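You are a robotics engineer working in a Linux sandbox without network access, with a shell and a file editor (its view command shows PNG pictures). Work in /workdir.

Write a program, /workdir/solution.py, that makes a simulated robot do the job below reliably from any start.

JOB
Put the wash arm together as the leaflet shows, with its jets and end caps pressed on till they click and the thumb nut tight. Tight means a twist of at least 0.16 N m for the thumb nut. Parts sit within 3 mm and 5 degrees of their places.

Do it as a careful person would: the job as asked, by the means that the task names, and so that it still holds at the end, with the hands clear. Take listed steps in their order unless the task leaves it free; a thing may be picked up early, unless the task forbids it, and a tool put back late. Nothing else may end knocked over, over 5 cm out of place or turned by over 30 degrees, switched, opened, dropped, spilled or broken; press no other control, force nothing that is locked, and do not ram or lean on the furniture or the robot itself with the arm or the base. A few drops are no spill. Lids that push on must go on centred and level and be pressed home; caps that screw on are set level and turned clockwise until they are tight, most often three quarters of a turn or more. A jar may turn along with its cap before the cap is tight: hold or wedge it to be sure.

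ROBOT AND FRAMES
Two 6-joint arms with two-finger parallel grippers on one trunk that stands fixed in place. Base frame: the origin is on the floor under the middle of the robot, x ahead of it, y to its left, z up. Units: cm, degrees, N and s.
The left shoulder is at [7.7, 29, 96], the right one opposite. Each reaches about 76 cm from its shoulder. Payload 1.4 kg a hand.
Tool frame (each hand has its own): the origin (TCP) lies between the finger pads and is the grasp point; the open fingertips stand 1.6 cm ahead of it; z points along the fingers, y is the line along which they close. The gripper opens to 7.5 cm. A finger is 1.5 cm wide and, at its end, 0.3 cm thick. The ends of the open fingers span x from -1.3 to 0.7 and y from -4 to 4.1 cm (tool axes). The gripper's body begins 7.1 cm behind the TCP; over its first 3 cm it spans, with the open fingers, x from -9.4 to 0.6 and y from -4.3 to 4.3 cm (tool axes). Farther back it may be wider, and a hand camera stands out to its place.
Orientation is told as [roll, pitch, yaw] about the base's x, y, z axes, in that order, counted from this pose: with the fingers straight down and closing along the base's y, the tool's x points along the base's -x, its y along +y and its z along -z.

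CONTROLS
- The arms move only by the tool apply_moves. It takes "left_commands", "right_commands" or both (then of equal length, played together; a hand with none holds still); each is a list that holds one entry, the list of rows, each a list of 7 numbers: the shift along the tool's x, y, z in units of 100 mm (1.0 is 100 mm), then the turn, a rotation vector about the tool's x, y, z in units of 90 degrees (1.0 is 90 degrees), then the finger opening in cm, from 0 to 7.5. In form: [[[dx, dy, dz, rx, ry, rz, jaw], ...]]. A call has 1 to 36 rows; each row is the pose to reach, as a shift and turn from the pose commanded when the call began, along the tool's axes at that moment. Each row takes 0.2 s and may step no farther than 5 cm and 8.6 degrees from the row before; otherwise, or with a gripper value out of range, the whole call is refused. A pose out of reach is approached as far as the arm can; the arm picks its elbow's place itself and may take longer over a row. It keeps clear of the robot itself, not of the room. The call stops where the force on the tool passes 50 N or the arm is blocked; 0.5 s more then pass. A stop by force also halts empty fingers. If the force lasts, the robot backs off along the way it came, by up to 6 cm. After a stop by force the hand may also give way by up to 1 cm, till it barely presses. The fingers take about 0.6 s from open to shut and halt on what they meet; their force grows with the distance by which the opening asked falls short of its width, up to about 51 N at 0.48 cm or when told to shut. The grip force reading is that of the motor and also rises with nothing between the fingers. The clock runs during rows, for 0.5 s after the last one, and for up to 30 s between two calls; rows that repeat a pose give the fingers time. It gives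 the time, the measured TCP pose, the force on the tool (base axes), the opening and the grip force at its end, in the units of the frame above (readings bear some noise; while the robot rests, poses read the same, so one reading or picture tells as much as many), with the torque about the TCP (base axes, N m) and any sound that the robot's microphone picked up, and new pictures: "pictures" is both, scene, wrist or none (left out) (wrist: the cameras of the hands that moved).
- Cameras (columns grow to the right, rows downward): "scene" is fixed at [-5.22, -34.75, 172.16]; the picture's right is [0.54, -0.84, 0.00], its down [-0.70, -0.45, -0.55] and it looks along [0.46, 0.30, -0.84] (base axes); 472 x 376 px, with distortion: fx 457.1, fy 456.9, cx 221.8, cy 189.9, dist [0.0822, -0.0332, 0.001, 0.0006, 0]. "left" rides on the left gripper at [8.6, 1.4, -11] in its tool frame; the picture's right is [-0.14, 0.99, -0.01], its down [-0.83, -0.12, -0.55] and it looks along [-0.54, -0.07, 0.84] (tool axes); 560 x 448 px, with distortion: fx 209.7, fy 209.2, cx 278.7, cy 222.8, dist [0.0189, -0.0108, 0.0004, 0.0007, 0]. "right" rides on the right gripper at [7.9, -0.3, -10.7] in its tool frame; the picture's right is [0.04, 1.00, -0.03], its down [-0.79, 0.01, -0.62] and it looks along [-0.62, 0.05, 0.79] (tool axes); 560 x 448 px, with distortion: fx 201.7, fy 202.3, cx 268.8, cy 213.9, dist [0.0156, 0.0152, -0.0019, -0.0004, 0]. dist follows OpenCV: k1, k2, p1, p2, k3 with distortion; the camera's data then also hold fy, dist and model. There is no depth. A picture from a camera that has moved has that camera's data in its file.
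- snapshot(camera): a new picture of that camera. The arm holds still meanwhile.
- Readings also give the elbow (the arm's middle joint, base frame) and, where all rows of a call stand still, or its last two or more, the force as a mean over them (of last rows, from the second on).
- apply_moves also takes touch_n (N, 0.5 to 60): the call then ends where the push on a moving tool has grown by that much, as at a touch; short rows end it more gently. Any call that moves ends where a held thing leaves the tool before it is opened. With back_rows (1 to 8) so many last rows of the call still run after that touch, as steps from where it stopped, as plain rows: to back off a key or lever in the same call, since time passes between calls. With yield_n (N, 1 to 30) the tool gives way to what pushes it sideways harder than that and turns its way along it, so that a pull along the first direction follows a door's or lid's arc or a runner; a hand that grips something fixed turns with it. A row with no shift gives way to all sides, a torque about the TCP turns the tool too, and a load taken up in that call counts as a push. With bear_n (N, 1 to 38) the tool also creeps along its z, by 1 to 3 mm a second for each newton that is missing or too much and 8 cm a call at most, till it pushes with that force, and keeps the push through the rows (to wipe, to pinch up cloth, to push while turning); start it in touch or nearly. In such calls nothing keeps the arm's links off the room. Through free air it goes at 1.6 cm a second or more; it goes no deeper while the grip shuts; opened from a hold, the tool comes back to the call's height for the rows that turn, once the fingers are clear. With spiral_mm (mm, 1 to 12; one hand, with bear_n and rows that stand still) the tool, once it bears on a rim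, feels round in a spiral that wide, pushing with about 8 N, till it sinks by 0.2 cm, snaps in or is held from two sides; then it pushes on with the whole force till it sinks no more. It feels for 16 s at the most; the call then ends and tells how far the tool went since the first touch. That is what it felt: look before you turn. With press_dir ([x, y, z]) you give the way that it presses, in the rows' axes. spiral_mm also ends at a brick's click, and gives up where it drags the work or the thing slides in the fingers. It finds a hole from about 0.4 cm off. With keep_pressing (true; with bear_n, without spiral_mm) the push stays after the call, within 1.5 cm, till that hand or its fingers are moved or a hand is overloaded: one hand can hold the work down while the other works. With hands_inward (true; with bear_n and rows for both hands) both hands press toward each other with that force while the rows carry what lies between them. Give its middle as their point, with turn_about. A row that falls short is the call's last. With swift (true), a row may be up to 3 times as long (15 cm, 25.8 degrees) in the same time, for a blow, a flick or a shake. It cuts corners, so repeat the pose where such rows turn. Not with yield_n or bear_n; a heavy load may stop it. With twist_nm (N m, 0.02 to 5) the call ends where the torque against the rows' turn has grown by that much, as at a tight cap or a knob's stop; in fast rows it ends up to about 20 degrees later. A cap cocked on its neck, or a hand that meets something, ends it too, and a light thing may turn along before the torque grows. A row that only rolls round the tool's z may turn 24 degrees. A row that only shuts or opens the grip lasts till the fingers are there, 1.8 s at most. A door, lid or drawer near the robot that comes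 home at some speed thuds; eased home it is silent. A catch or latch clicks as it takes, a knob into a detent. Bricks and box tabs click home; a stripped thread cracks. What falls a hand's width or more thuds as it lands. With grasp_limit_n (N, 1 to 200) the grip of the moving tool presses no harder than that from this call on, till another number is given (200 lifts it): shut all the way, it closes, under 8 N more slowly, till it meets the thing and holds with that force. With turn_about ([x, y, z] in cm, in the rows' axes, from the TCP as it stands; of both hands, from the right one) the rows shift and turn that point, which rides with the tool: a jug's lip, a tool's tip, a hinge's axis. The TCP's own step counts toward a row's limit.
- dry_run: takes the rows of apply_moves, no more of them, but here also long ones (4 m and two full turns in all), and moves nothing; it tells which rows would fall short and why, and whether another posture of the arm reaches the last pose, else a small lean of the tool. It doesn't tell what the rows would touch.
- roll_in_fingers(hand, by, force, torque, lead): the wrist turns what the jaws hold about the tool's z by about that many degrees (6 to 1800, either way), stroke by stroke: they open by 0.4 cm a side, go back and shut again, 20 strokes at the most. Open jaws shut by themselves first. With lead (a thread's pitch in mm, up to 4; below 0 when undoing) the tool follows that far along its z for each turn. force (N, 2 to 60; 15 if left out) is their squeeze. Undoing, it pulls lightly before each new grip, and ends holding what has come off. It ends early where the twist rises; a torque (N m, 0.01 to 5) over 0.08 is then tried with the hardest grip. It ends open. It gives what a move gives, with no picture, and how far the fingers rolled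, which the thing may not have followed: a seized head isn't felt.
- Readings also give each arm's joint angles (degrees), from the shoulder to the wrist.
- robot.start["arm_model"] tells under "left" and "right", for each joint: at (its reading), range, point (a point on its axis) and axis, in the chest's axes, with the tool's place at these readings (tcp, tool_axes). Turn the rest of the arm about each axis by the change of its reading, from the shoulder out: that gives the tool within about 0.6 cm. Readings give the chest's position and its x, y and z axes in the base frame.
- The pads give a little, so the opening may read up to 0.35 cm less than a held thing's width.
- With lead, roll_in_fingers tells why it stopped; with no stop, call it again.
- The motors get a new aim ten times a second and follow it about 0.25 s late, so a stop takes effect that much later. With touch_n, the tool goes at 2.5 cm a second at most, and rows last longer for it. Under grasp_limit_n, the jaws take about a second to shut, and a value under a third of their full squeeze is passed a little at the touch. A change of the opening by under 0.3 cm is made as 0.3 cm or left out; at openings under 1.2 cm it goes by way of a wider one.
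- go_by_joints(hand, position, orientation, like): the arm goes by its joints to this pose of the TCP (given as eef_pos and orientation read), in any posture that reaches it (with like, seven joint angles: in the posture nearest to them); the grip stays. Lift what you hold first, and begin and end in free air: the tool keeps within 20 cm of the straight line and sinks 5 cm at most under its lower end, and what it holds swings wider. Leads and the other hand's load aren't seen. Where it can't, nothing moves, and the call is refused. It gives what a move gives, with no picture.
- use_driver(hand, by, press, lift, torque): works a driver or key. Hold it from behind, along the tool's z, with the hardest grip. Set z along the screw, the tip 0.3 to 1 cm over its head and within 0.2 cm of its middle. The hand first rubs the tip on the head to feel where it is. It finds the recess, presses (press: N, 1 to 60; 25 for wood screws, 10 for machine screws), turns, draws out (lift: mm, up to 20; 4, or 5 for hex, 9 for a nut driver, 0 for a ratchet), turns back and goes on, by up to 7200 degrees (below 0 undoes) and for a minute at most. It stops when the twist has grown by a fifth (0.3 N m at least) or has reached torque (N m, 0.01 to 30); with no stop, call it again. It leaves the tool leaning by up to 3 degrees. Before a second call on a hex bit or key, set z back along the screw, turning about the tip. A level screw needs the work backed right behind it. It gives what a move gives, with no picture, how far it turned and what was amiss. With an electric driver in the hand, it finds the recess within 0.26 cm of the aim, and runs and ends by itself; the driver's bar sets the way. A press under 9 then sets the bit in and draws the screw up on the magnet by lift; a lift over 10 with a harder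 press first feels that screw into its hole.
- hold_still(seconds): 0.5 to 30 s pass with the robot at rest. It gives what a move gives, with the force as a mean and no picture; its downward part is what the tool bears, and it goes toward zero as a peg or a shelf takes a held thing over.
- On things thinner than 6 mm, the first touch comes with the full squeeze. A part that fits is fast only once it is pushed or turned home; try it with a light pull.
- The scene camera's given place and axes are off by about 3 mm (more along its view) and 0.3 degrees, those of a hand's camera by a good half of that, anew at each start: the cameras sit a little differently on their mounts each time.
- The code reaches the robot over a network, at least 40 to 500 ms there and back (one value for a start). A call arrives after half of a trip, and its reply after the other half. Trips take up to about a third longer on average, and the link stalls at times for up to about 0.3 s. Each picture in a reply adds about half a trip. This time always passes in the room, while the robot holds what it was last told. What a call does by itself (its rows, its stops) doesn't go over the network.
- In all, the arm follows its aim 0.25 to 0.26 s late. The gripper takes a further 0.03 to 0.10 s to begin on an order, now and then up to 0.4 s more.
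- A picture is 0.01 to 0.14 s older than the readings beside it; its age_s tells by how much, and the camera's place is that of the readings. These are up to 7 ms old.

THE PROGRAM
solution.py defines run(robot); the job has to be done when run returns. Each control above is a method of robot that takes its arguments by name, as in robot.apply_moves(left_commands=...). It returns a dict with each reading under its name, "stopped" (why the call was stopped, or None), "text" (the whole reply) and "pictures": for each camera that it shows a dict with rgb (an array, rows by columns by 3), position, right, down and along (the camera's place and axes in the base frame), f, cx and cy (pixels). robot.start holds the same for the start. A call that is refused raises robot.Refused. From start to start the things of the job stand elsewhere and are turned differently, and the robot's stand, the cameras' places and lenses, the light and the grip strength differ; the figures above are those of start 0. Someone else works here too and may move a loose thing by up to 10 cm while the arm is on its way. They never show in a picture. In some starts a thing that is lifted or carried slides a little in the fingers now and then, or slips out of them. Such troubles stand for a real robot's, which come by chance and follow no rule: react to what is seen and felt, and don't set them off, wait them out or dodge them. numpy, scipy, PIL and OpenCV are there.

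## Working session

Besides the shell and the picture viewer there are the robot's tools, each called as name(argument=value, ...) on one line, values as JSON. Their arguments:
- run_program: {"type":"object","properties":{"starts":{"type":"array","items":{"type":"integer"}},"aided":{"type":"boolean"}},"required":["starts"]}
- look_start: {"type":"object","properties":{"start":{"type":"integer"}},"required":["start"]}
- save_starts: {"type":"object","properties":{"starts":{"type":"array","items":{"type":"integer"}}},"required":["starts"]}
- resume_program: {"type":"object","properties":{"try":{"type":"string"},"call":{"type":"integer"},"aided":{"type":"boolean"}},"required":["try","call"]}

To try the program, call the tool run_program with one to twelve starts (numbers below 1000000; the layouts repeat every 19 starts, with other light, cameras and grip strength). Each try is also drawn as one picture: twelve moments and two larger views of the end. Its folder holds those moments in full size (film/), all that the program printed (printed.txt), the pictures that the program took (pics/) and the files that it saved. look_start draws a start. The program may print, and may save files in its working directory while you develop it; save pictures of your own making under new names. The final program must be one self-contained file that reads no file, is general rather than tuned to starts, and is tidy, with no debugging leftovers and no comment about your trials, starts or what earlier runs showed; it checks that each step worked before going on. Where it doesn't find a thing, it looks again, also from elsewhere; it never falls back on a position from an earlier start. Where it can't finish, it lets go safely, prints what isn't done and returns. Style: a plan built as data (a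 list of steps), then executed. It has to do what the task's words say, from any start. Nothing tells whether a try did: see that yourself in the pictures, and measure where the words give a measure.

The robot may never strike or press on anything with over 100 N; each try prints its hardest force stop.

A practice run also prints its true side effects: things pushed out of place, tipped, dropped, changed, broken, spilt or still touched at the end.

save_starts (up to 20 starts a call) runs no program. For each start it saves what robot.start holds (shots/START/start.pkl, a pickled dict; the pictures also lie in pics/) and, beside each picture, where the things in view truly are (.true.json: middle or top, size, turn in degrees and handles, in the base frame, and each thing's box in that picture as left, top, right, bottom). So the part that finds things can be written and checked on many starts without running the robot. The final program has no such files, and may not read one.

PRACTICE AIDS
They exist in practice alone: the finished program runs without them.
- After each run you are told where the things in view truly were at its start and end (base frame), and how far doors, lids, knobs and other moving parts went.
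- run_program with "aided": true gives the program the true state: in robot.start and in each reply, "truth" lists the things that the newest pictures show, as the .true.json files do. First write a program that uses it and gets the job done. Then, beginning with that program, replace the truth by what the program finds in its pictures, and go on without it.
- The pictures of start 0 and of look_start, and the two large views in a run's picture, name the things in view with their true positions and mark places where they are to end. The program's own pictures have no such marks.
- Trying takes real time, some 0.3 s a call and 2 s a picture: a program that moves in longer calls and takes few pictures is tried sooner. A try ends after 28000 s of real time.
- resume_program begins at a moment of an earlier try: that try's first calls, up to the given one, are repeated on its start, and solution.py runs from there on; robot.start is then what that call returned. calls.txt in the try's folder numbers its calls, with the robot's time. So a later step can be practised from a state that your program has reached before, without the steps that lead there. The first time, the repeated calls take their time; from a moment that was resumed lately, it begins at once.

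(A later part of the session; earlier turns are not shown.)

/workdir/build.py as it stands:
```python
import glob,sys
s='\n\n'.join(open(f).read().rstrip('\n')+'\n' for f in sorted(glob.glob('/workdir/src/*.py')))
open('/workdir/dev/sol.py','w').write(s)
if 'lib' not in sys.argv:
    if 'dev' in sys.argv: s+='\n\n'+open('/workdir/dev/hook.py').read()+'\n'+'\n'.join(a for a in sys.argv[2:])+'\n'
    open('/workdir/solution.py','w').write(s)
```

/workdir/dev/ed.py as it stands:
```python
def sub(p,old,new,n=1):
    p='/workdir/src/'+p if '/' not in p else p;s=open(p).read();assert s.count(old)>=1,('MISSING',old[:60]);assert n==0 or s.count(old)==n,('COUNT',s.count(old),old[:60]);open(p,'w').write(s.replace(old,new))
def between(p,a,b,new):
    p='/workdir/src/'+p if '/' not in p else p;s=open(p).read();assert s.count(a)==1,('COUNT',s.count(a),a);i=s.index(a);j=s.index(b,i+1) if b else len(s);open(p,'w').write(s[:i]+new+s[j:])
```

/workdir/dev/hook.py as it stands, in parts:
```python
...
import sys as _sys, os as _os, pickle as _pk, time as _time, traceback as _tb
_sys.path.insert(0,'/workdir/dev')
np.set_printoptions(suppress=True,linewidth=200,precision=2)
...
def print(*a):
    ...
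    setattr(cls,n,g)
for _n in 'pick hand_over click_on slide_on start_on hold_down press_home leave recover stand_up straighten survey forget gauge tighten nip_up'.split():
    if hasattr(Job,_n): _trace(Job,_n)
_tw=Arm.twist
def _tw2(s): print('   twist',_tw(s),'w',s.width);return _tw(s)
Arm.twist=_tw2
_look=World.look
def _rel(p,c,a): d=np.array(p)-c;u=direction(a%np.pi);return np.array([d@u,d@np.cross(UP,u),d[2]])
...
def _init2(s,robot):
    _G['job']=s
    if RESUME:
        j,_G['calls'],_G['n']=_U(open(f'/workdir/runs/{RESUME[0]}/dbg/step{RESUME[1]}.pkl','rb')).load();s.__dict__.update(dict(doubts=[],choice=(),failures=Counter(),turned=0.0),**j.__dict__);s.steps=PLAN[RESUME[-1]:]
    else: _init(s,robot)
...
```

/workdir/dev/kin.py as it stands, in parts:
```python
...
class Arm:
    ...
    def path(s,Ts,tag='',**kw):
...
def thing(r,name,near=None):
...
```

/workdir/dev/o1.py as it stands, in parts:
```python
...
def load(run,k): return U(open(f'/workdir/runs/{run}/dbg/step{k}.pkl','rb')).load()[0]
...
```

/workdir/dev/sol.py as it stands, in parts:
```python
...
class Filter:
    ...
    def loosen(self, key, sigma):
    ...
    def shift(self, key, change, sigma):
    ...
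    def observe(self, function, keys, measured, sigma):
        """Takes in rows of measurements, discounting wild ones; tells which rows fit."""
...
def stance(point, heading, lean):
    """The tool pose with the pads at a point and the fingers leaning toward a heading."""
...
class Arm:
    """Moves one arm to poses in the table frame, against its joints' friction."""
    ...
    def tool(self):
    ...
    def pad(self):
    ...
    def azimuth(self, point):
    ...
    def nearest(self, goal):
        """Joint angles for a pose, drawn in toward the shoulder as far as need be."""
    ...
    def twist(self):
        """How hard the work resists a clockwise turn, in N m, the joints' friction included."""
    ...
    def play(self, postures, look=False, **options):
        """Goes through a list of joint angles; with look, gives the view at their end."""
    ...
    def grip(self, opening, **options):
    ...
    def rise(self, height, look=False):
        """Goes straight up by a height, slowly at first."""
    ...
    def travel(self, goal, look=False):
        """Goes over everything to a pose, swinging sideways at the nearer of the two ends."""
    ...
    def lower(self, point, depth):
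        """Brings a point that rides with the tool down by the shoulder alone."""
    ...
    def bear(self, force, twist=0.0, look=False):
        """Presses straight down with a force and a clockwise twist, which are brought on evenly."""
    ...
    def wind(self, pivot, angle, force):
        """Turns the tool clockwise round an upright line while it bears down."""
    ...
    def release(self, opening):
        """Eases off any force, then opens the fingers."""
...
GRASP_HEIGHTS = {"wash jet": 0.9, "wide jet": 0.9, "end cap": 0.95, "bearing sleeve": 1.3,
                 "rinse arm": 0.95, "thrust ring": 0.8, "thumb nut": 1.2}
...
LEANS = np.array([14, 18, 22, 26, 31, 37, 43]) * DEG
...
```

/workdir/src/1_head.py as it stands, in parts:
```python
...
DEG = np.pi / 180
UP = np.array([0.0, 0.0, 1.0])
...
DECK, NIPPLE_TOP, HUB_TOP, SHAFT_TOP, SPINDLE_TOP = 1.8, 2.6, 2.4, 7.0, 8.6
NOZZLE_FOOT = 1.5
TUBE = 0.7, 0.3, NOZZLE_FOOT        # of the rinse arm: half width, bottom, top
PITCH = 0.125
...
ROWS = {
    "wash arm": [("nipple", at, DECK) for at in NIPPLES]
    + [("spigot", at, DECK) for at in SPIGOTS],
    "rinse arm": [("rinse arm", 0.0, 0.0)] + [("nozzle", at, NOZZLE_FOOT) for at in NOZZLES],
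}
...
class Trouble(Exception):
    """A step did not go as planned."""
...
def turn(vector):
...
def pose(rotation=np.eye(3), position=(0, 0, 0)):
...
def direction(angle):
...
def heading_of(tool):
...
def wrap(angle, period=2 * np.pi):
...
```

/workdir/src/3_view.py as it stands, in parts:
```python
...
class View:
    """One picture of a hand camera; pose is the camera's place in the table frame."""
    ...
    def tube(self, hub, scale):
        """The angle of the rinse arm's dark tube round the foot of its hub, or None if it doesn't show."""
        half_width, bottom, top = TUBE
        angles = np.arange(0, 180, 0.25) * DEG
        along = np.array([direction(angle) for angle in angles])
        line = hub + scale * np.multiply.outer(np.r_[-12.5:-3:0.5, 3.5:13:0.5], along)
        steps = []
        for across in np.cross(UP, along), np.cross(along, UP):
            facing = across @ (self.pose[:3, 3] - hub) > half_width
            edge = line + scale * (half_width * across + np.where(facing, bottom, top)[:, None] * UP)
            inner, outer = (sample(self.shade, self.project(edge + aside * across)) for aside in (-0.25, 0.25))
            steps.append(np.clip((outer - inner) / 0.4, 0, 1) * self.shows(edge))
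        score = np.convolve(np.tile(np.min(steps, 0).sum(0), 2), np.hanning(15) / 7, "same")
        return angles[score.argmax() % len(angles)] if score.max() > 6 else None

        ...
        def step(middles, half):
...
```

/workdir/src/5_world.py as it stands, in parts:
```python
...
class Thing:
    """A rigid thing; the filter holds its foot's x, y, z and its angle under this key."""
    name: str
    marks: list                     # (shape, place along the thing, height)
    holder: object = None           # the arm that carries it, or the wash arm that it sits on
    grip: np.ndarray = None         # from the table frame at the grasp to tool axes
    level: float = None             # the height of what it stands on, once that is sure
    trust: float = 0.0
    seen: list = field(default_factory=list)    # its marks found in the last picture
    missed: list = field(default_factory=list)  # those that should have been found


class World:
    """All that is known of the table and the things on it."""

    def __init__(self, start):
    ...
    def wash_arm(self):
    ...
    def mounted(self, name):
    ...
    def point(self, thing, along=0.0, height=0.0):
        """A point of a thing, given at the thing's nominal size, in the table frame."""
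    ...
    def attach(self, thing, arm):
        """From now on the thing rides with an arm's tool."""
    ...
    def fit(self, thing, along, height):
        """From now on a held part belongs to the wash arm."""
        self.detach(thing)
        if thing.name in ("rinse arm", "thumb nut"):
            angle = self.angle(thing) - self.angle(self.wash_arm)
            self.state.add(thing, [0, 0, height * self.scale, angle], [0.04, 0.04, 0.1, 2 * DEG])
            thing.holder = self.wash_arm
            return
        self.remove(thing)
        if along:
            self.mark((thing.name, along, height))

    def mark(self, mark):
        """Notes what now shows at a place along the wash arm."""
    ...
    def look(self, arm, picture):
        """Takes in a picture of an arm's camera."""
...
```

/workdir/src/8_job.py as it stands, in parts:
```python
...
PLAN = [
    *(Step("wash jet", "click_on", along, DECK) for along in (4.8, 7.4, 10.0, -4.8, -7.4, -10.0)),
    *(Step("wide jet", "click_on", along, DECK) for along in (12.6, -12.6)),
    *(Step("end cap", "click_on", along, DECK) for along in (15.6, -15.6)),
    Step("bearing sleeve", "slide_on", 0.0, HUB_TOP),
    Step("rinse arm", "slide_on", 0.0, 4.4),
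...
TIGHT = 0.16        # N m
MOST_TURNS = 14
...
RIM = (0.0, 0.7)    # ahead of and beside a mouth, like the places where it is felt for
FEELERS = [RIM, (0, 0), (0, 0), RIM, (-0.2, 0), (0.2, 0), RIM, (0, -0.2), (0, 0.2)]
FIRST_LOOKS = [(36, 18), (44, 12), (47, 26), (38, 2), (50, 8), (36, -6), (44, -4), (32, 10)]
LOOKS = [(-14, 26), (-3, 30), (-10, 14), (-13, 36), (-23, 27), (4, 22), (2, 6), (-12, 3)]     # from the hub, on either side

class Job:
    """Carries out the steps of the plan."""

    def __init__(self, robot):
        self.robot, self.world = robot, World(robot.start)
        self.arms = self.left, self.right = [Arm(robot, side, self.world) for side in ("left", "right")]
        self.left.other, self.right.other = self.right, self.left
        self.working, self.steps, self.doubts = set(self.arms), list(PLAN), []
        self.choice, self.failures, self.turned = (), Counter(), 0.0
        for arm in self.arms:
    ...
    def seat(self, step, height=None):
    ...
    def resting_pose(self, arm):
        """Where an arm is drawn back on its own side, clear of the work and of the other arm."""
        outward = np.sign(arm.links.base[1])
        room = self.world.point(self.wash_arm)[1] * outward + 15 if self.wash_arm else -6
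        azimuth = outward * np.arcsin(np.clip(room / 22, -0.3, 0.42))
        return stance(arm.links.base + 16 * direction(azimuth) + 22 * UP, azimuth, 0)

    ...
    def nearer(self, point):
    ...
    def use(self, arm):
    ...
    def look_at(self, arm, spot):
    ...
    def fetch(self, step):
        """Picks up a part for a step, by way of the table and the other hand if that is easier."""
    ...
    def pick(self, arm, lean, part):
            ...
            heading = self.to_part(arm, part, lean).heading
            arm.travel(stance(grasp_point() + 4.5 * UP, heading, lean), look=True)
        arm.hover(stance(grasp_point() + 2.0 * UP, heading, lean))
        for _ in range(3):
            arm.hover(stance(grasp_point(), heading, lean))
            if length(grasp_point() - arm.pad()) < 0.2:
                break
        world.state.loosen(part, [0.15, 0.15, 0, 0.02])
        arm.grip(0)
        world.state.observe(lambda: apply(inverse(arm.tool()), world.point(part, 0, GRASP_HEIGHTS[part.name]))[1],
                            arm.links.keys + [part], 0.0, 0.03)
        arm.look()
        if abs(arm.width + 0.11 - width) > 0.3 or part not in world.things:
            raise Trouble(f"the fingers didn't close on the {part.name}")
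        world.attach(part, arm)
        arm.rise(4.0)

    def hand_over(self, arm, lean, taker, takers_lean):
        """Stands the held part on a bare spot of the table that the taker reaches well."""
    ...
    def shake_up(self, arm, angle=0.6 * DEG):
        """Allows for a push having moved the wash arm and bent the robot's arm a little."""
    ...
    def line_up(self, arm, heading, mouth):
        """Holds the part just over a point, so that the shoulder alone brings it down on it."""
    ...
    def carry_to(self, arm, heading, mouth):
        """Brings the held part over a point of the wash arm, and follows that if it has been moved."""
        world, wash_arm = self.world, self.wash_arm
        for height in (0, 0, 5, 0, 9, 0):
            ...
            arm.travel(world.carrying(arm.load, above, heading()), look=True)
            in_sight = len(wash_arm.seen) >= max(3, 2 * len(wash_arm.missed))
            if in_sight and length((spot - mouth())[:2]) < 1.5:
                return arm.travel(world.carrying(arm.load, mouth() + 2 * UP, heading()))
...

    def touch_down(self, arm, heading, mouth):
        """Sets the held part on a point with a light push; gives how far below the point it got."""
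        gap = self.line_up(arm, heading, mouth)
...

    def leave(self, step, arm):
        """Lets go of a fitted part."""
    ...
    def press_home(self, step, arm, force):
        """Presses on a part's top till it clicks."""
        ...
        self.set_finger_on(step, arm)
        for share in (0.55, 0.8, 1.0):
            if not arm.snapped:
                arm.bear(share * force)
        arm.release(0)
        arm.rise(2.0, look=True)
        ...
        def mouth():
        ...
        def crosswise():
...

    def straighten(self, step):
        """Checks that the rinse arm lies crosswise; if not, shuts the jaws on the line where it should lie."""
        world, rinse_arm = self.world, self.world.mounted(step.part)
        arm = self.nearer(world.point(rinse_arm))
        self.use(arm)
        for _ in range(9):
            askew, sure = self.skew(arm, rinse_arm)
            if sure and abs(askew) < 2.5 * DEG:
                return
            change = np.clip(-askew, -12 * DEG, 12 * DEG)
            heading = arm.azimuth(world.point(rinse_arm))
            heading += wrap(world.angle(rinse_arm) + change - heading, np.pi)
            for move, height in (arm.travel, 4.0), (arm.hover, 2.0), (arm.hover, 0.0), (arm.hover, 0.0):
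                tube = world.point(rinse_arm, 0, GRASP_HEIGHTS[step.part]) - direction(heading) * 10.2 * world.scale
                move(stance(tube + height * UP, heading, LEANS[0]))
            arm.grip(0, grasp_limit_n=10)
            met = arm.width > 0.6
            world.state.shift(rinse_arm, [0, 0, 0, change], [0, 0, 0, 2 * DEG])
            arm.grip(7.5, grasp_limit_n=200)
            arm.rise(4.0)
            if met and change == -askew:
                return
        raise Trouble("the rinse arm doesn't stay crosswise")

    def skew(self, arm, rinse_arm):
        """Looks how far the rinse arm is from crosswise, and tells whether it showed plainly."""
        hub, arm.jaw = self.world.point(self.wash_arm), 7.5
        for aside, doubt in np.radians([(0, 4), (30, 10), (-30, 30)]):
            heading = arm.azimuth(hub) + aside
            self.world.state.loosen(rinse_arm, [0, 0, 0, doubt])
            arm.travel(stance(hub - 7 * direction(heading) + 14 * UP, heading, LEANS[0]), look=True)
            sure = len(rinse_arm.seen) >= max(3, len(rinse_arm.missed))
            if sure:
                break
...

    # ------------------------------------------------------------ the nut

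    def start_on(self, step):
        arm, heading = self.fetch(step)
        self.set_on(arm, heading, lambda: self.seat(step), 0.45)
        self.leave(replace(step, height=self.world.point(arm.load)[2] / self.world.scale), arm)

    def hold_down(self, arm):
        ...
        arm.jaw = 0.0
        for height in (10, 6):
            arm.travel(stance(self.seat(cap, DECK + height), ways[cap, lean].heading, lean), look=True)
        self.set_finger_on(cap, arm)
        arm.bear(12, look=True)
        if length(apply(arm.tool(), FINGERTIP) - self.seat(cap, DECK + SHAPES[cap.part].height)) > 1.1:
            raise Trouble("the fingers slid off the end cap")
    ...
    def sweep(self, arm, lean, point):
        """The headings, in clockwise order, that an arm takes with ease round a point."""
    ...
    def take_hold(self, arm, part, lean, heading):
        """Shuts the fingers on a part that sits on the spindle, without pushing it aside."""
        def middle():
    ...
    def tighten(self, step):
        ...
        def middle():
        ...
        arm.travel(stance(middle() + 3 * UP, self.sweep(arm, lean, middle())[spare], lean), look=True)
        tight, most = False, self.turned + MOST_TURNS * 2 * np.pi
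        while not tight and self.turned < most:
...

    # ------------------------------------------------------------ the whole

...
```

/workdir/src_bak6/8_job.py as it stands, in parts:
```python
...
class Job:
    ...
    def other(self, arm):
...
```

```bash
cd /workdir && cat > /tmp/e3.py <<'EOF'
import sys;sys.path.insert(0,'/workdir/dev')
from ed import *
sub('1_head.py','TUBE = 0.7, 0.3, NOZZLE_FOOT        #','TUBE = 0.63, 0.35, NOZZLE_FOOT      #')
sub('3_view.py','if score.max() > 6 else','if score.max() > 12 else')
sub('5_world.py','''            thing.holder = self.wash_arm
            return
''','''            thing.holder, thing.marks = self.wash_arm, [] if thing.name in ROWS else thing.marks
            return
''')
sub('5_world.py','''    missed: list = field(default_factory=list)  # those that should have been found
''','''    missed: list = field(default_factory=list)  # those that should have been found

    @property
    def in_sight(self):
        return len(self.seen) >= max(3, 2 * len(self.missed))
''')
sub('8_job.py','''            in_sight = len(wash_arm.seen) >= max(3, 2 * len(wash_arm.missed))
            if in_sight and''','''            if wash_arm.in_sight and''')
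between('8_job.py','RIM = (','FIRST_LOOKS','''RIM = (0.0, 0.65)   # ahead of and beside a mouth, like the places where it is felt for
FEELERS = [(0, 0), RIM, (0, 0), (0, 0), RIM, (-0.2, 0), (0.2, 0), RIM, (0, -0.2), (0, 0.2)]
''')
between('8_job.py','    def touch_down(self','    def leave(self','''    def touch_down(self, arm, heading, mouth, enough):
        """Sets the held part on a point with a light push; tells whether it got far enough below the point."""
        gap = self.line_up(arm, heading, mouth)
        arm.lower(self.world.point(arm.load), gap + 0.6)
        for force in (5, 9):
            self.shake_up(arm)
            arm.bear(force, look=True)
            sunk = (mouth() - self.world.point(arm.load))[2]
            if not 0.35 * enough < sunk < enough:
                break
        return sunk > enough

    def gauge(self, arm, mouth):
        """Learns where the part sits in the fingers from its resting at a mouth's height."""
        world, part = self.world, arm.load
        world.state.loosen(part, [0.3, 0.3, 0.3, 0])
        arm.look()
        world.state.observe(lambda: (world.point(part) - mouth())[2], arm.links.keys + [part, "scale"], 0.0, 0.03)

    def set_on(self, arm, heading, mouth, depth):
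        """Feels for a mouth with the held part; whenever that sinks in by a depth, yields whether this is sure."""
        self.carry_to(arm, lambda: heading, mouth)
        drift, gauged = np.zeros(3), False
        for feeler in FEELERS if depth > 0.5 else FEELERS[1:]:
            offset = turn(UP * heading)[:, :2] @ feeler
            enough = np.inf if feeler == RIM else 0.55 * depth
            if self.touch_down(arm, lambda: heading, lambda: mouth() + offset - drift, enough) or arm.snapped:
                yield gauged
            else:
                drift[:2] = np.clip(drift + 0.6 * (self.world.point(arm.load) - mouth() - offset), -0.3, 0.3)[:2]
                self.gauge(arm, mouth)
                gauged = True
            self.shake_up(arm)
            arm.rise(mouth()[2] + 1.2 - self.world.point(arm.load)[2])
        raise Trouble(f"the {arm.load.name} doesn't find its seat")

    def click_on(self, step):
        arm, heading = self.fetch(step)
        bare = next(mark for mark in self.wash_arm.marks if mark[1] == step.along)
        depth = 0.28 if step.part == "end cap" else 0.7
        for sure in self.set_on(arm, heading, lambda: self.seat(step, NIPPLE_TOP), depth):
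            self.press(arm, 28)
            if arm.snapped or sure:
                break
        self.leave(step, arm)
        for force in (36, 46, 46):
            if not arm.snapped:
                self.press_home(step, arm, force)
        if not arm.snapped:
            self.look_at(arm, self.seat(step))
            if (step.part, step.along, step.height) in self.wash_arm.missed:
                self.world.mark(bare)
                raise Trouble(f"the {step.part} didn't stay on")
            self.doubts.append(f"no click was heard from one {step.part}")

    def press(self, arm, force):
        """Bears down harder by degrees, up to a force, until something clicks."""
        for share in (0.5, 0.75, 1.0):
            if not arm.snapped:
                arm.bear(share * force)

''')
sub('8_job.py','''        for share in (0.55, 0.8, 1.0):
            if not arm.snapped:
                arm.bear(share * force)
''','''        self.press(arm, force)
''')
sub('8_job.py','''        world.attach(part, arm)
        arm.rise(4.0)
''','''        world.attach(part, arm)
        arm.snapped = False
        arm.rise(4.0)
''')
sub('8_job.py','''        self.set_on(arm, heading, lambda: self.seat(step), 0.45)
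''','''        next(self.set_on(arm, heading, lambda: self.seat(step), 0.45))
''')
between('8_job.py','    def straighten(self','    # ------------------------------------------------------------ the nut','''    def straighten(self, step):
        """Checks that the rinse arm lies crosswise; if not, shuts the jaws on the line where it should lie."""
        world, rinse_arm = self.world, self.world.mounted(step.part)
        arm = self.nearer(world.point(rinse_arm))
        self.use(arm)
        for _ in range(12):
            askew = self.skew(arm, rinse_arm)
            if abs(askew) < 2.5 * DEG:
                return
            heading = arm.azimuth(world.point(rinse_arm))
            heading += wrap(world.angle(rinse_arm) - np.clip(askew, -12 * DEG, 12 * DEG) - heading, np.pi)
            for move, height in (arm.travel, 4.0), (arm.hover, 2.0), (arm.hover, 0.0), (arm.hover, 0.0):
                tube = world.point(rinse_arm, 0, GRASP_HEIGHTS[step.part]) - direction(heading) * 10.2 * world.scale
                move(stance(tube + height * UP, heading, LEANS[0]))
            arm.grip(0, grasp_limit_n=10)
            arm.grip(7.5, grasp_limit_n=200)
            arm.rise(4.0)
        raise Trouble("the rinse arm doesn't stay crosswise")

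    def skew(self, arm, rinse_arm):
        """Looks how far the rinse arm is from crosswise."""
        world, arm.jaw = self.world, 7.5
        for aside in np.radians([0, 30, -30]):
            hub = world.point(self.wash_arm)
            heading = arm.azimuth(hub) + aside
            view = arm.travel(stance(hub - 7 * direction(heading) + 14 * UP, heading, LEANS[0]), look=True)
            angle = view.tube(world.point(rinse_arm), world.scale)
            if angle is not None and self.wash_arm.in_sight:
                world.state.shift(rinse_arm, [0, 0, 0, angle - world.angle(rinse_arm)], 0)
                return wrap(angle - world.angle(self.wash_arm) - np.pi / 2, np.pi)
        raise Trouble("the rinse arm doesn't show")

''')
sub('8_job.py','''        for height in (10, 6):
            arm.travel(stance(self.seat(cap, DECK + height), ways[cap, lean].heading, lean), look=True)
''','''        for height in (10, 6):
            arm.travel(stance(self.seat(cap, DECK + height), ways[cap, lean].heading, lean), look=True)
        if len(self.wash_arm.missed) > len(self.wash_arm.seen):
            raise Trouble("the wash arm isn't where it was")
''')
between('8_job.py','''        tight, most = False, self.turned''','''    # ------------------------------------------------------------ the whole''','''        twists, most = [], self.turned + MOST_TURNS * 2 * np.pi
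        while len(twists) < 8 and not (len(twists) > 1 and np.mean(twists) > TIGHT + 0.08):
            if self.turned > most:
                raise Trouble("the thumb nut doesn't get tight")
            headings = self.sweep(arm, lean, middle())
            headings = headings[spare:len(headings) - spare]
            back = [heading for heading in headings[::-1] if wrap(heading - heading_of(arm.tool())) > 15 * DEG]
            arm.play([arm.nearest(stance(middle(), heading, lean)) - arm.droop for heading in back])
            self.take_hold(arm, nut, lean, headings[0])
            stood = self.stroke(arm, nut, headings[0] - headings[-1], 0 if held else 5)
            twists = twists + stood if stood else []
            arm.release(opening)
        self.shake_up(arm, 8 * DEG)
        arm.rise(4.0, look=True)
        if held:
            arm.other.release(0)
            arm.other.rise(4.0)
        if np.mean(twists) < TIGHT + 0.03:
            self.doubts.append(f"the fingers slip on the thumb nut at a twist of {np.mean(twists):.2f} N m")
        if world.state[nut][2] > SHAFT_TOP * world.scale + 0.35:
            self.doubts.append("the thumb nut is tight but seems not to be right down")

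    def stroke(self, arm, nut, angle, force):
        """Turns the nut on by an angle, or hard against its seat; gives the twists that it stood there."""
        world, twists = self.world, []
        while angle > 5 * DEG and len(twists) < 4:
            bit = min(angle, (9 if twists else 30) * DEG)
            push = 0 if twists else 6 if self.turned < 4 * np.pi else 3
            arm.wind(world.point(nut, 0, GRASP_HEIGHTS[nut.name]), bit, max(force, push))
            angle -= bit
            twists = twists + [arm.twist()] if arm.twist() > 0.11 else []
            if not twists:
                self.turned += bit
                sinking = min(PITCH * bit / (2 * np.pi), world.state[nut][2] - SHAFT_TOP * world.scale)
                world.state.shift(nut, [0, 0, -sinking, 0], [0, 0, 0.015, 0])
            elif len(twists) == 1 and twists[0] < 2 * TIGHT:
                arm.grip(0, grasp_limit_n=200)
        return twists[1:]

''')
EOF
python3 /tmp/e3.py; sed -i 's/tighten nip_up/tighten/' dev/hook.py; python3 - <<'EOF'
import sys;sys.path.insert(0,'/workdir/dev')
from ed import *
sub('/workdir/dev/hook.py','''_tw=Arm.twist
def _tw2(s): print('   twist',_tw(s),'w',s.width);return _tw(s)
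Arm.twist=_tw2
''','''_tw=Arm.wind;_G['tw']=[]
def _tw2(s,*a): _tw(s,*a);_G['tw'].append(s.twist())
Arm.wind=_tw2
_st=Job.stroke
def _st2(s,arm,*a):
    _G['tw']=[]
    try: return _st(s,arm,*a)
    finally: print('   twist',*_G['tw'],'w',arm.width,'off',arm.pad()-s.world.point(a[0],0,1.2))
Job.stroke=_st2
_sk=Job.skew
def _sk2(s,*a):
    r=_sk(s,*a);print('   skew %.1f'%(r/DEG));return r
Job.skew=_sk2
''')
sub('/workdir/dev/hook.py',"s.steps=PLAN[RESUME[-1]:]","s.steps=PLAN[RESUME[-1]:];s.left.other,s.right.other=s.right,s.left;[setattr(t,'marks',[]) for t in s.world.things if t.name=='rinse arm' and t.holder]")
EOF
grep -n "grasp_limit" src/*.py; python3 build.py dev "RESUME=('021_start5',15)"
```

```text
src/8_job.py:402:            arm.grip(0, grasp_limit_n=10)
src/8_job.py:403:            arm.grip(7.5, grasp_limit_n=200)
src/8_job.py:472:        arm.grip(0, grasp_limit_n=35)
src/8_job.py:528:                arm.grip(0, grasp_limit_n=200)
```

```bash
cd /workdir && cat > /tmp/e4.py <<'EOF'
import sys;sys.path.insert(0,'/workdir/dev')
from ed import *
sub('8_job.py','''            angle -= bit
''','''            angle, self.turned = angle - bit, self.turned + bit
''')
sub('8_job.py','''                self.turned += bit
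''','')
sub('8_job.py','''        arm.grip(0)
        world.state.observe(''','''        arm.grip(0, grasp_limit_n=200)
        world.state.observe(''')
sub('8_job.py','arm.links.base + 16 * direction','arm.links.base + 17 * direction')
EOF
python3 /tmp/e4.py; python3 build.py dev "RESUME=('021_start5',15)"
```

```text
(no output)
```

resume_program(try="021_start5", call=575, aided=true)

```text
start 5: the program ran to its end; ended at 1904 s after 208 calls; force stops 0; side effects: none; picture: runs/022_start5/film.png
truly, at the start (base frame, cm): wash arm middle [50.3, 18.0, 77.9], turned -63.0 degrees; bearing sleeve middle [50.7, -11.4, 74.8], turned -134.0 degrees; rinse arm middle [42.0, 50.4, 74.7], turned -98.0 degrees; thrust ring middle [62.6, -15.0, 74.3], turned 18.0 degrees; wash jet middle [41.7, -11.7, 74.6], turned 106.0 degrees; wash jet middle [42.3, -25.1, 74.6], turned -122.0 degrees; wash jet middle [43.4, -15.8, 74.6], turned 71.0 degrees; wash jet middle [53.8, -12.8, 74.6], turned 112.0 degrees; wash jet middle [54.9, -18.9, 74.6], turned 115.0 degrees; wash jet middle [60.4, -21.7, 74.6], turned 10.0 degrees; wide jet middle [50.2, -15.9, 74.6], turned 161.0 degrees; wide jet middle [55.6, -23.7, 74.6], turned -23.0 degrees; end cap middle [29.9, 45.1, 74.5], turned 81.0 degrees; end cap middle [42.1, 42.8, 74.5], turned -84.0 degrees; thumb nut middle [48.8, 43.1, 74.5], turned -19.0 degrees; rinse arm tray middle [40.6, 47.1, 73.9], turned -97.0 degrees
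truly, at the end (base frame, cm): wash arm middle [51.7, 18.6, 77.9], turned -67.0 degrees; bearing sleeve middle [51.7, 18.6, 77.1], turned -79.0 degrees; rinse arm middle [51.7, 18.7, 79.2], turned -66.0 degrees; thrust ring middle [51.7, 18.6, 80.3], turned 99.0 degrees; wash jet middle [49.6, 23.3, 76.1], turned 118.0 degrees; wash jet middle [48.5, 25.9, 76.1], turned -24.0 degrees; wash jet middle [56.0, 8.8, 76.1], turned 107.0 degrees; wash jet middle [47.4, 28.5, 76.1], turned -159.0 degrees; wash jet middle [53.7, 13.9, 76.1], turned -163.0 degrees; wash jet middle [54.8, 11.3, 76.1], turned 58.0 degrees; wide jet middle [46.3, 31.0, 76.1], turned -119.0 degrees; wide jet middle [57.1, 6.2, 76.1], turned 28.0 degrees; end cap middle [58.3, 3.2, 76.0], turned 1.0 degrees; end cap middle [45.0, 34.0, 76.0], turned -87.0 degrees; thumb nut middle [51.7, 18.6, 81.9], turned -131.0 degrees; rinse arm tray middle [40.6, 47.1, 73.9], turned -97.0 degrees
END calls 783 pics 277 t 1904 real 982 cpu 8
```

```bash
cd /workdir && grep "twist\|skew\|^[a-zA-Z]" runs/022_start5/trace.txt | sed 's/  */ /g' | cut -c1-150; tail -8 runs/022_start5/trace.txt | sed 's/  */ /g' | cut -c1-170
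```

```text
 twist 0.02 0.06 0.05 0.04 0.08 0.05 w 3.07 off [ 0.13 -0.19 -0.16]
 twist 0.05 0.06 0.04 0.02 0.02 0.04 w 3.14 off [ 0.16 -0.04 0. ]
 twist 0.05 0.02 0.09 0.08 0.05 0.06 w 3.07 off [-0.11 -0.22 0.08]
 twist 0.0 0.06 0.02 0.01 0.05 0.06 w 3.14 off [ 0.01 -0.16 -0.14]
 twist 0.04 0.04 0.11 0.05 0.07 0.03 w 3.07 off [-0.15 -0.14 -0.02]
 twist 0.03 0.07 0.08 0.01 0.06 0.06 w 3.14 off [-0.21 -0.13 -0.11]
 twist 0.04 0.07 0.08 0.05 0.05 0.08 w 3.07 off [-0.02 -0.19 -0.16]
 twist 0.0 0.03 0.03 0.04 0.09 0.06 w 3.14 off [-0.16 0.02 0.01]
 twist 0.05 0.07 0.03 0.03 0.05 0.06 w 3.07 off [-0.01 -0.29 0.01]
 twist 0.04 0.04 0.01 0.06 0.04 0.03 w 3.14 off [-0.21 -0.21 -0.13]
 twist 0.04 0.06 0.03 0.08 0.08 0.09 w 3.07 off [-0.15 -0.23 0.06]
 twist 0.06 0.09 0.06 0.09 0.08 0.05 w 3.14 off [-0.15 -0.24 0.16]
 twist 0.07 0.06 0.05 0.02 0.06 0.05 w 3.1 off [-0.29 -0.27 -0.03]
 twist 0.06 0.06 0.2 0.27 0.53 0.65 w 3.1 off [ 1.02 0.25 -0.12]
 #277 c782 l skew.travel pad[44.45 19.92 13.46] w7.49 wash 8/0 parts 1/0 rinse 0/0 z4.48 a90.6 thumb 1/0 z7.12 off[-7.14 1.35 4.46]
 skew -0.5
END calls 783 pics 277 t 1904 real 982 cpu 8
 #275 c762 l take_hold.hover pad[50.74 17.91 9.01] w6.02 wash 10/0 parts 1/0 rinse 0/0 z4.48 a90.6 thumb 1/0 z7.15 off[ 0.25 -0.04 -0.03]
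 twist 0.06 0.06 0.2 0.27 0.53 0.65 w 3.1 off [ 1.02 0.25 -0.12]
 #276 c776 l tighten.rise pad[51.1 18.48 12.02] w6.02 wash 4/0 parts 1/0 rinse 0/0 z4.48 a90.6 thumb 1/0 z7.12 off[-0.37 0.02 3.02]
=== STEP 16 rinse arm@0.0 call 780 t 1893 scale 1.082
[780 1893s] straighten rinse arm@0.0
 #277 c782 l skew.travel pad[44.45 19.92 13.46] w7.49 wash 8/0 parts 1/0 rinse 0/0 z4.48 a90.6 thumb 1/0 z7.12 off[-7.14 1.35 4.46]
 skew -0.5
END calls 783 pics 277 t 1904 real 982 cpu 8
```

```bash
cd /workdir && for r in 4 6 7 9 10 13 15 16 17 18; do grep "tighten.rise" runs/021_start$r/trace.txt | grep -o "thumb [0-9/]* z[0-9.]*" | tr '\n' '|'; done; echo; cat > /tmp/e5.py <<'EOF'
import sys;sys.path.insert(0,'/workdir/dev')
from ed import *
between('8_job.py','''        twists, most = [], self.turned''','''    # ------------------------------------------------------------ the whole''','''        twists, most = [], self.turned + MOST_TURNS * 2 * np.pi
        while not tight(twists) and len(twists) < 15:
            if self.turned > most:
                raise Trouble("the thumb nut doesn't come down on its seat")
            headings = self.sweep(arm, lean, middle())
            headings = headings[spare:len(headings) - spare]
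            back = [heading for heading in headings[::-1] if wrap(heading - heading_of(arm.tool())) > 15 * DEG]
            arm.play([arm.nearest(stance(middle(), heading, lean)) - arm.droop for heading in back])
            self.take_hold(arm, nut, lean, headings[0])
            stood = self.stroke(arm, nut, headings[0] - headings[-1], 0 if held else 5)
            twists = twists + stood if stood else []
            arm.release(opening)
        self.shake_up(arm, 8 * DEG)
        arm.rise(4.0, look=True)
        if held:
            arm.other.release(0)
            arm.other.rise(4.0)
        if world.state[nut][2] > SHAFT_TOP * world.scale + 0.35:
            if spare < 2:
                raise Trouble("the thumb nut sticks before it is down")
            self.doubts.append("the thumb nut seems not to be right down")
        if not tight(twists):
            self.doubts.append(f"the fingers slip on the thumb nut at a twist of {np.median(twists):.2f} N m")

    def stroke(self, arm, nut, angle, force):
        """Turns the nut on by an angle, or hard against its seat; gives the twists that it stood there."""
        world, twists = self.world, []
        while angle > 3 * DEG and len(twists) < 5 and not tight(twists):
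            bit = min(angle, (6 if twists else 30) * DEG)
            push = 0 if twists else 6 if self.turned < 4 * np.pi else 3
            arm.wind(world.point(nut, 0, GRASP_HEIGHTS[nut.name]), bit, max(force, push))
            angle, self.turned = angle - bit, self.turned + bit
            twists = twists + [arm.twist()] if arm.twist() > 0.115 else []
            if not twists:
                sinking = min(PITCH * bit / (2 * np.pi), world.state[nut][2] - SHAFT_TOP * world.scale)
                world.state.shift(nut, [0, 0, -sinking, 0], [0, 0, 0.015, 0])
            elif len(twists) == 1 and not tight(twists):
                arm.grip(0, grasp_limit_n=200)
        return twists

''')
sub('8_job.py','''class Job:
''','''def tight(twists):
    """Whether twist readings show the nut tight, allowing for the joints' friction and their scatter."""
    return sum(max(twist - TIGHT - 0.05, 0) for twist in twists) > 0.1


class Job:
''')
EOF
python3 /tmp/e5.py; python3 build.py dev
```

```text
thumb 1/0 z7.08|thumb 1/0 z7.01|thumb 1/0 z7.08|thumb 1/0 z7.02|thumb 1/0 z7.04|thumb 1/0 z7.09|thumb 1/0 z7.04|thumb 1/0 z7.07|thumb 1/0 z7.00|thumb 1/0 z7.08|
```

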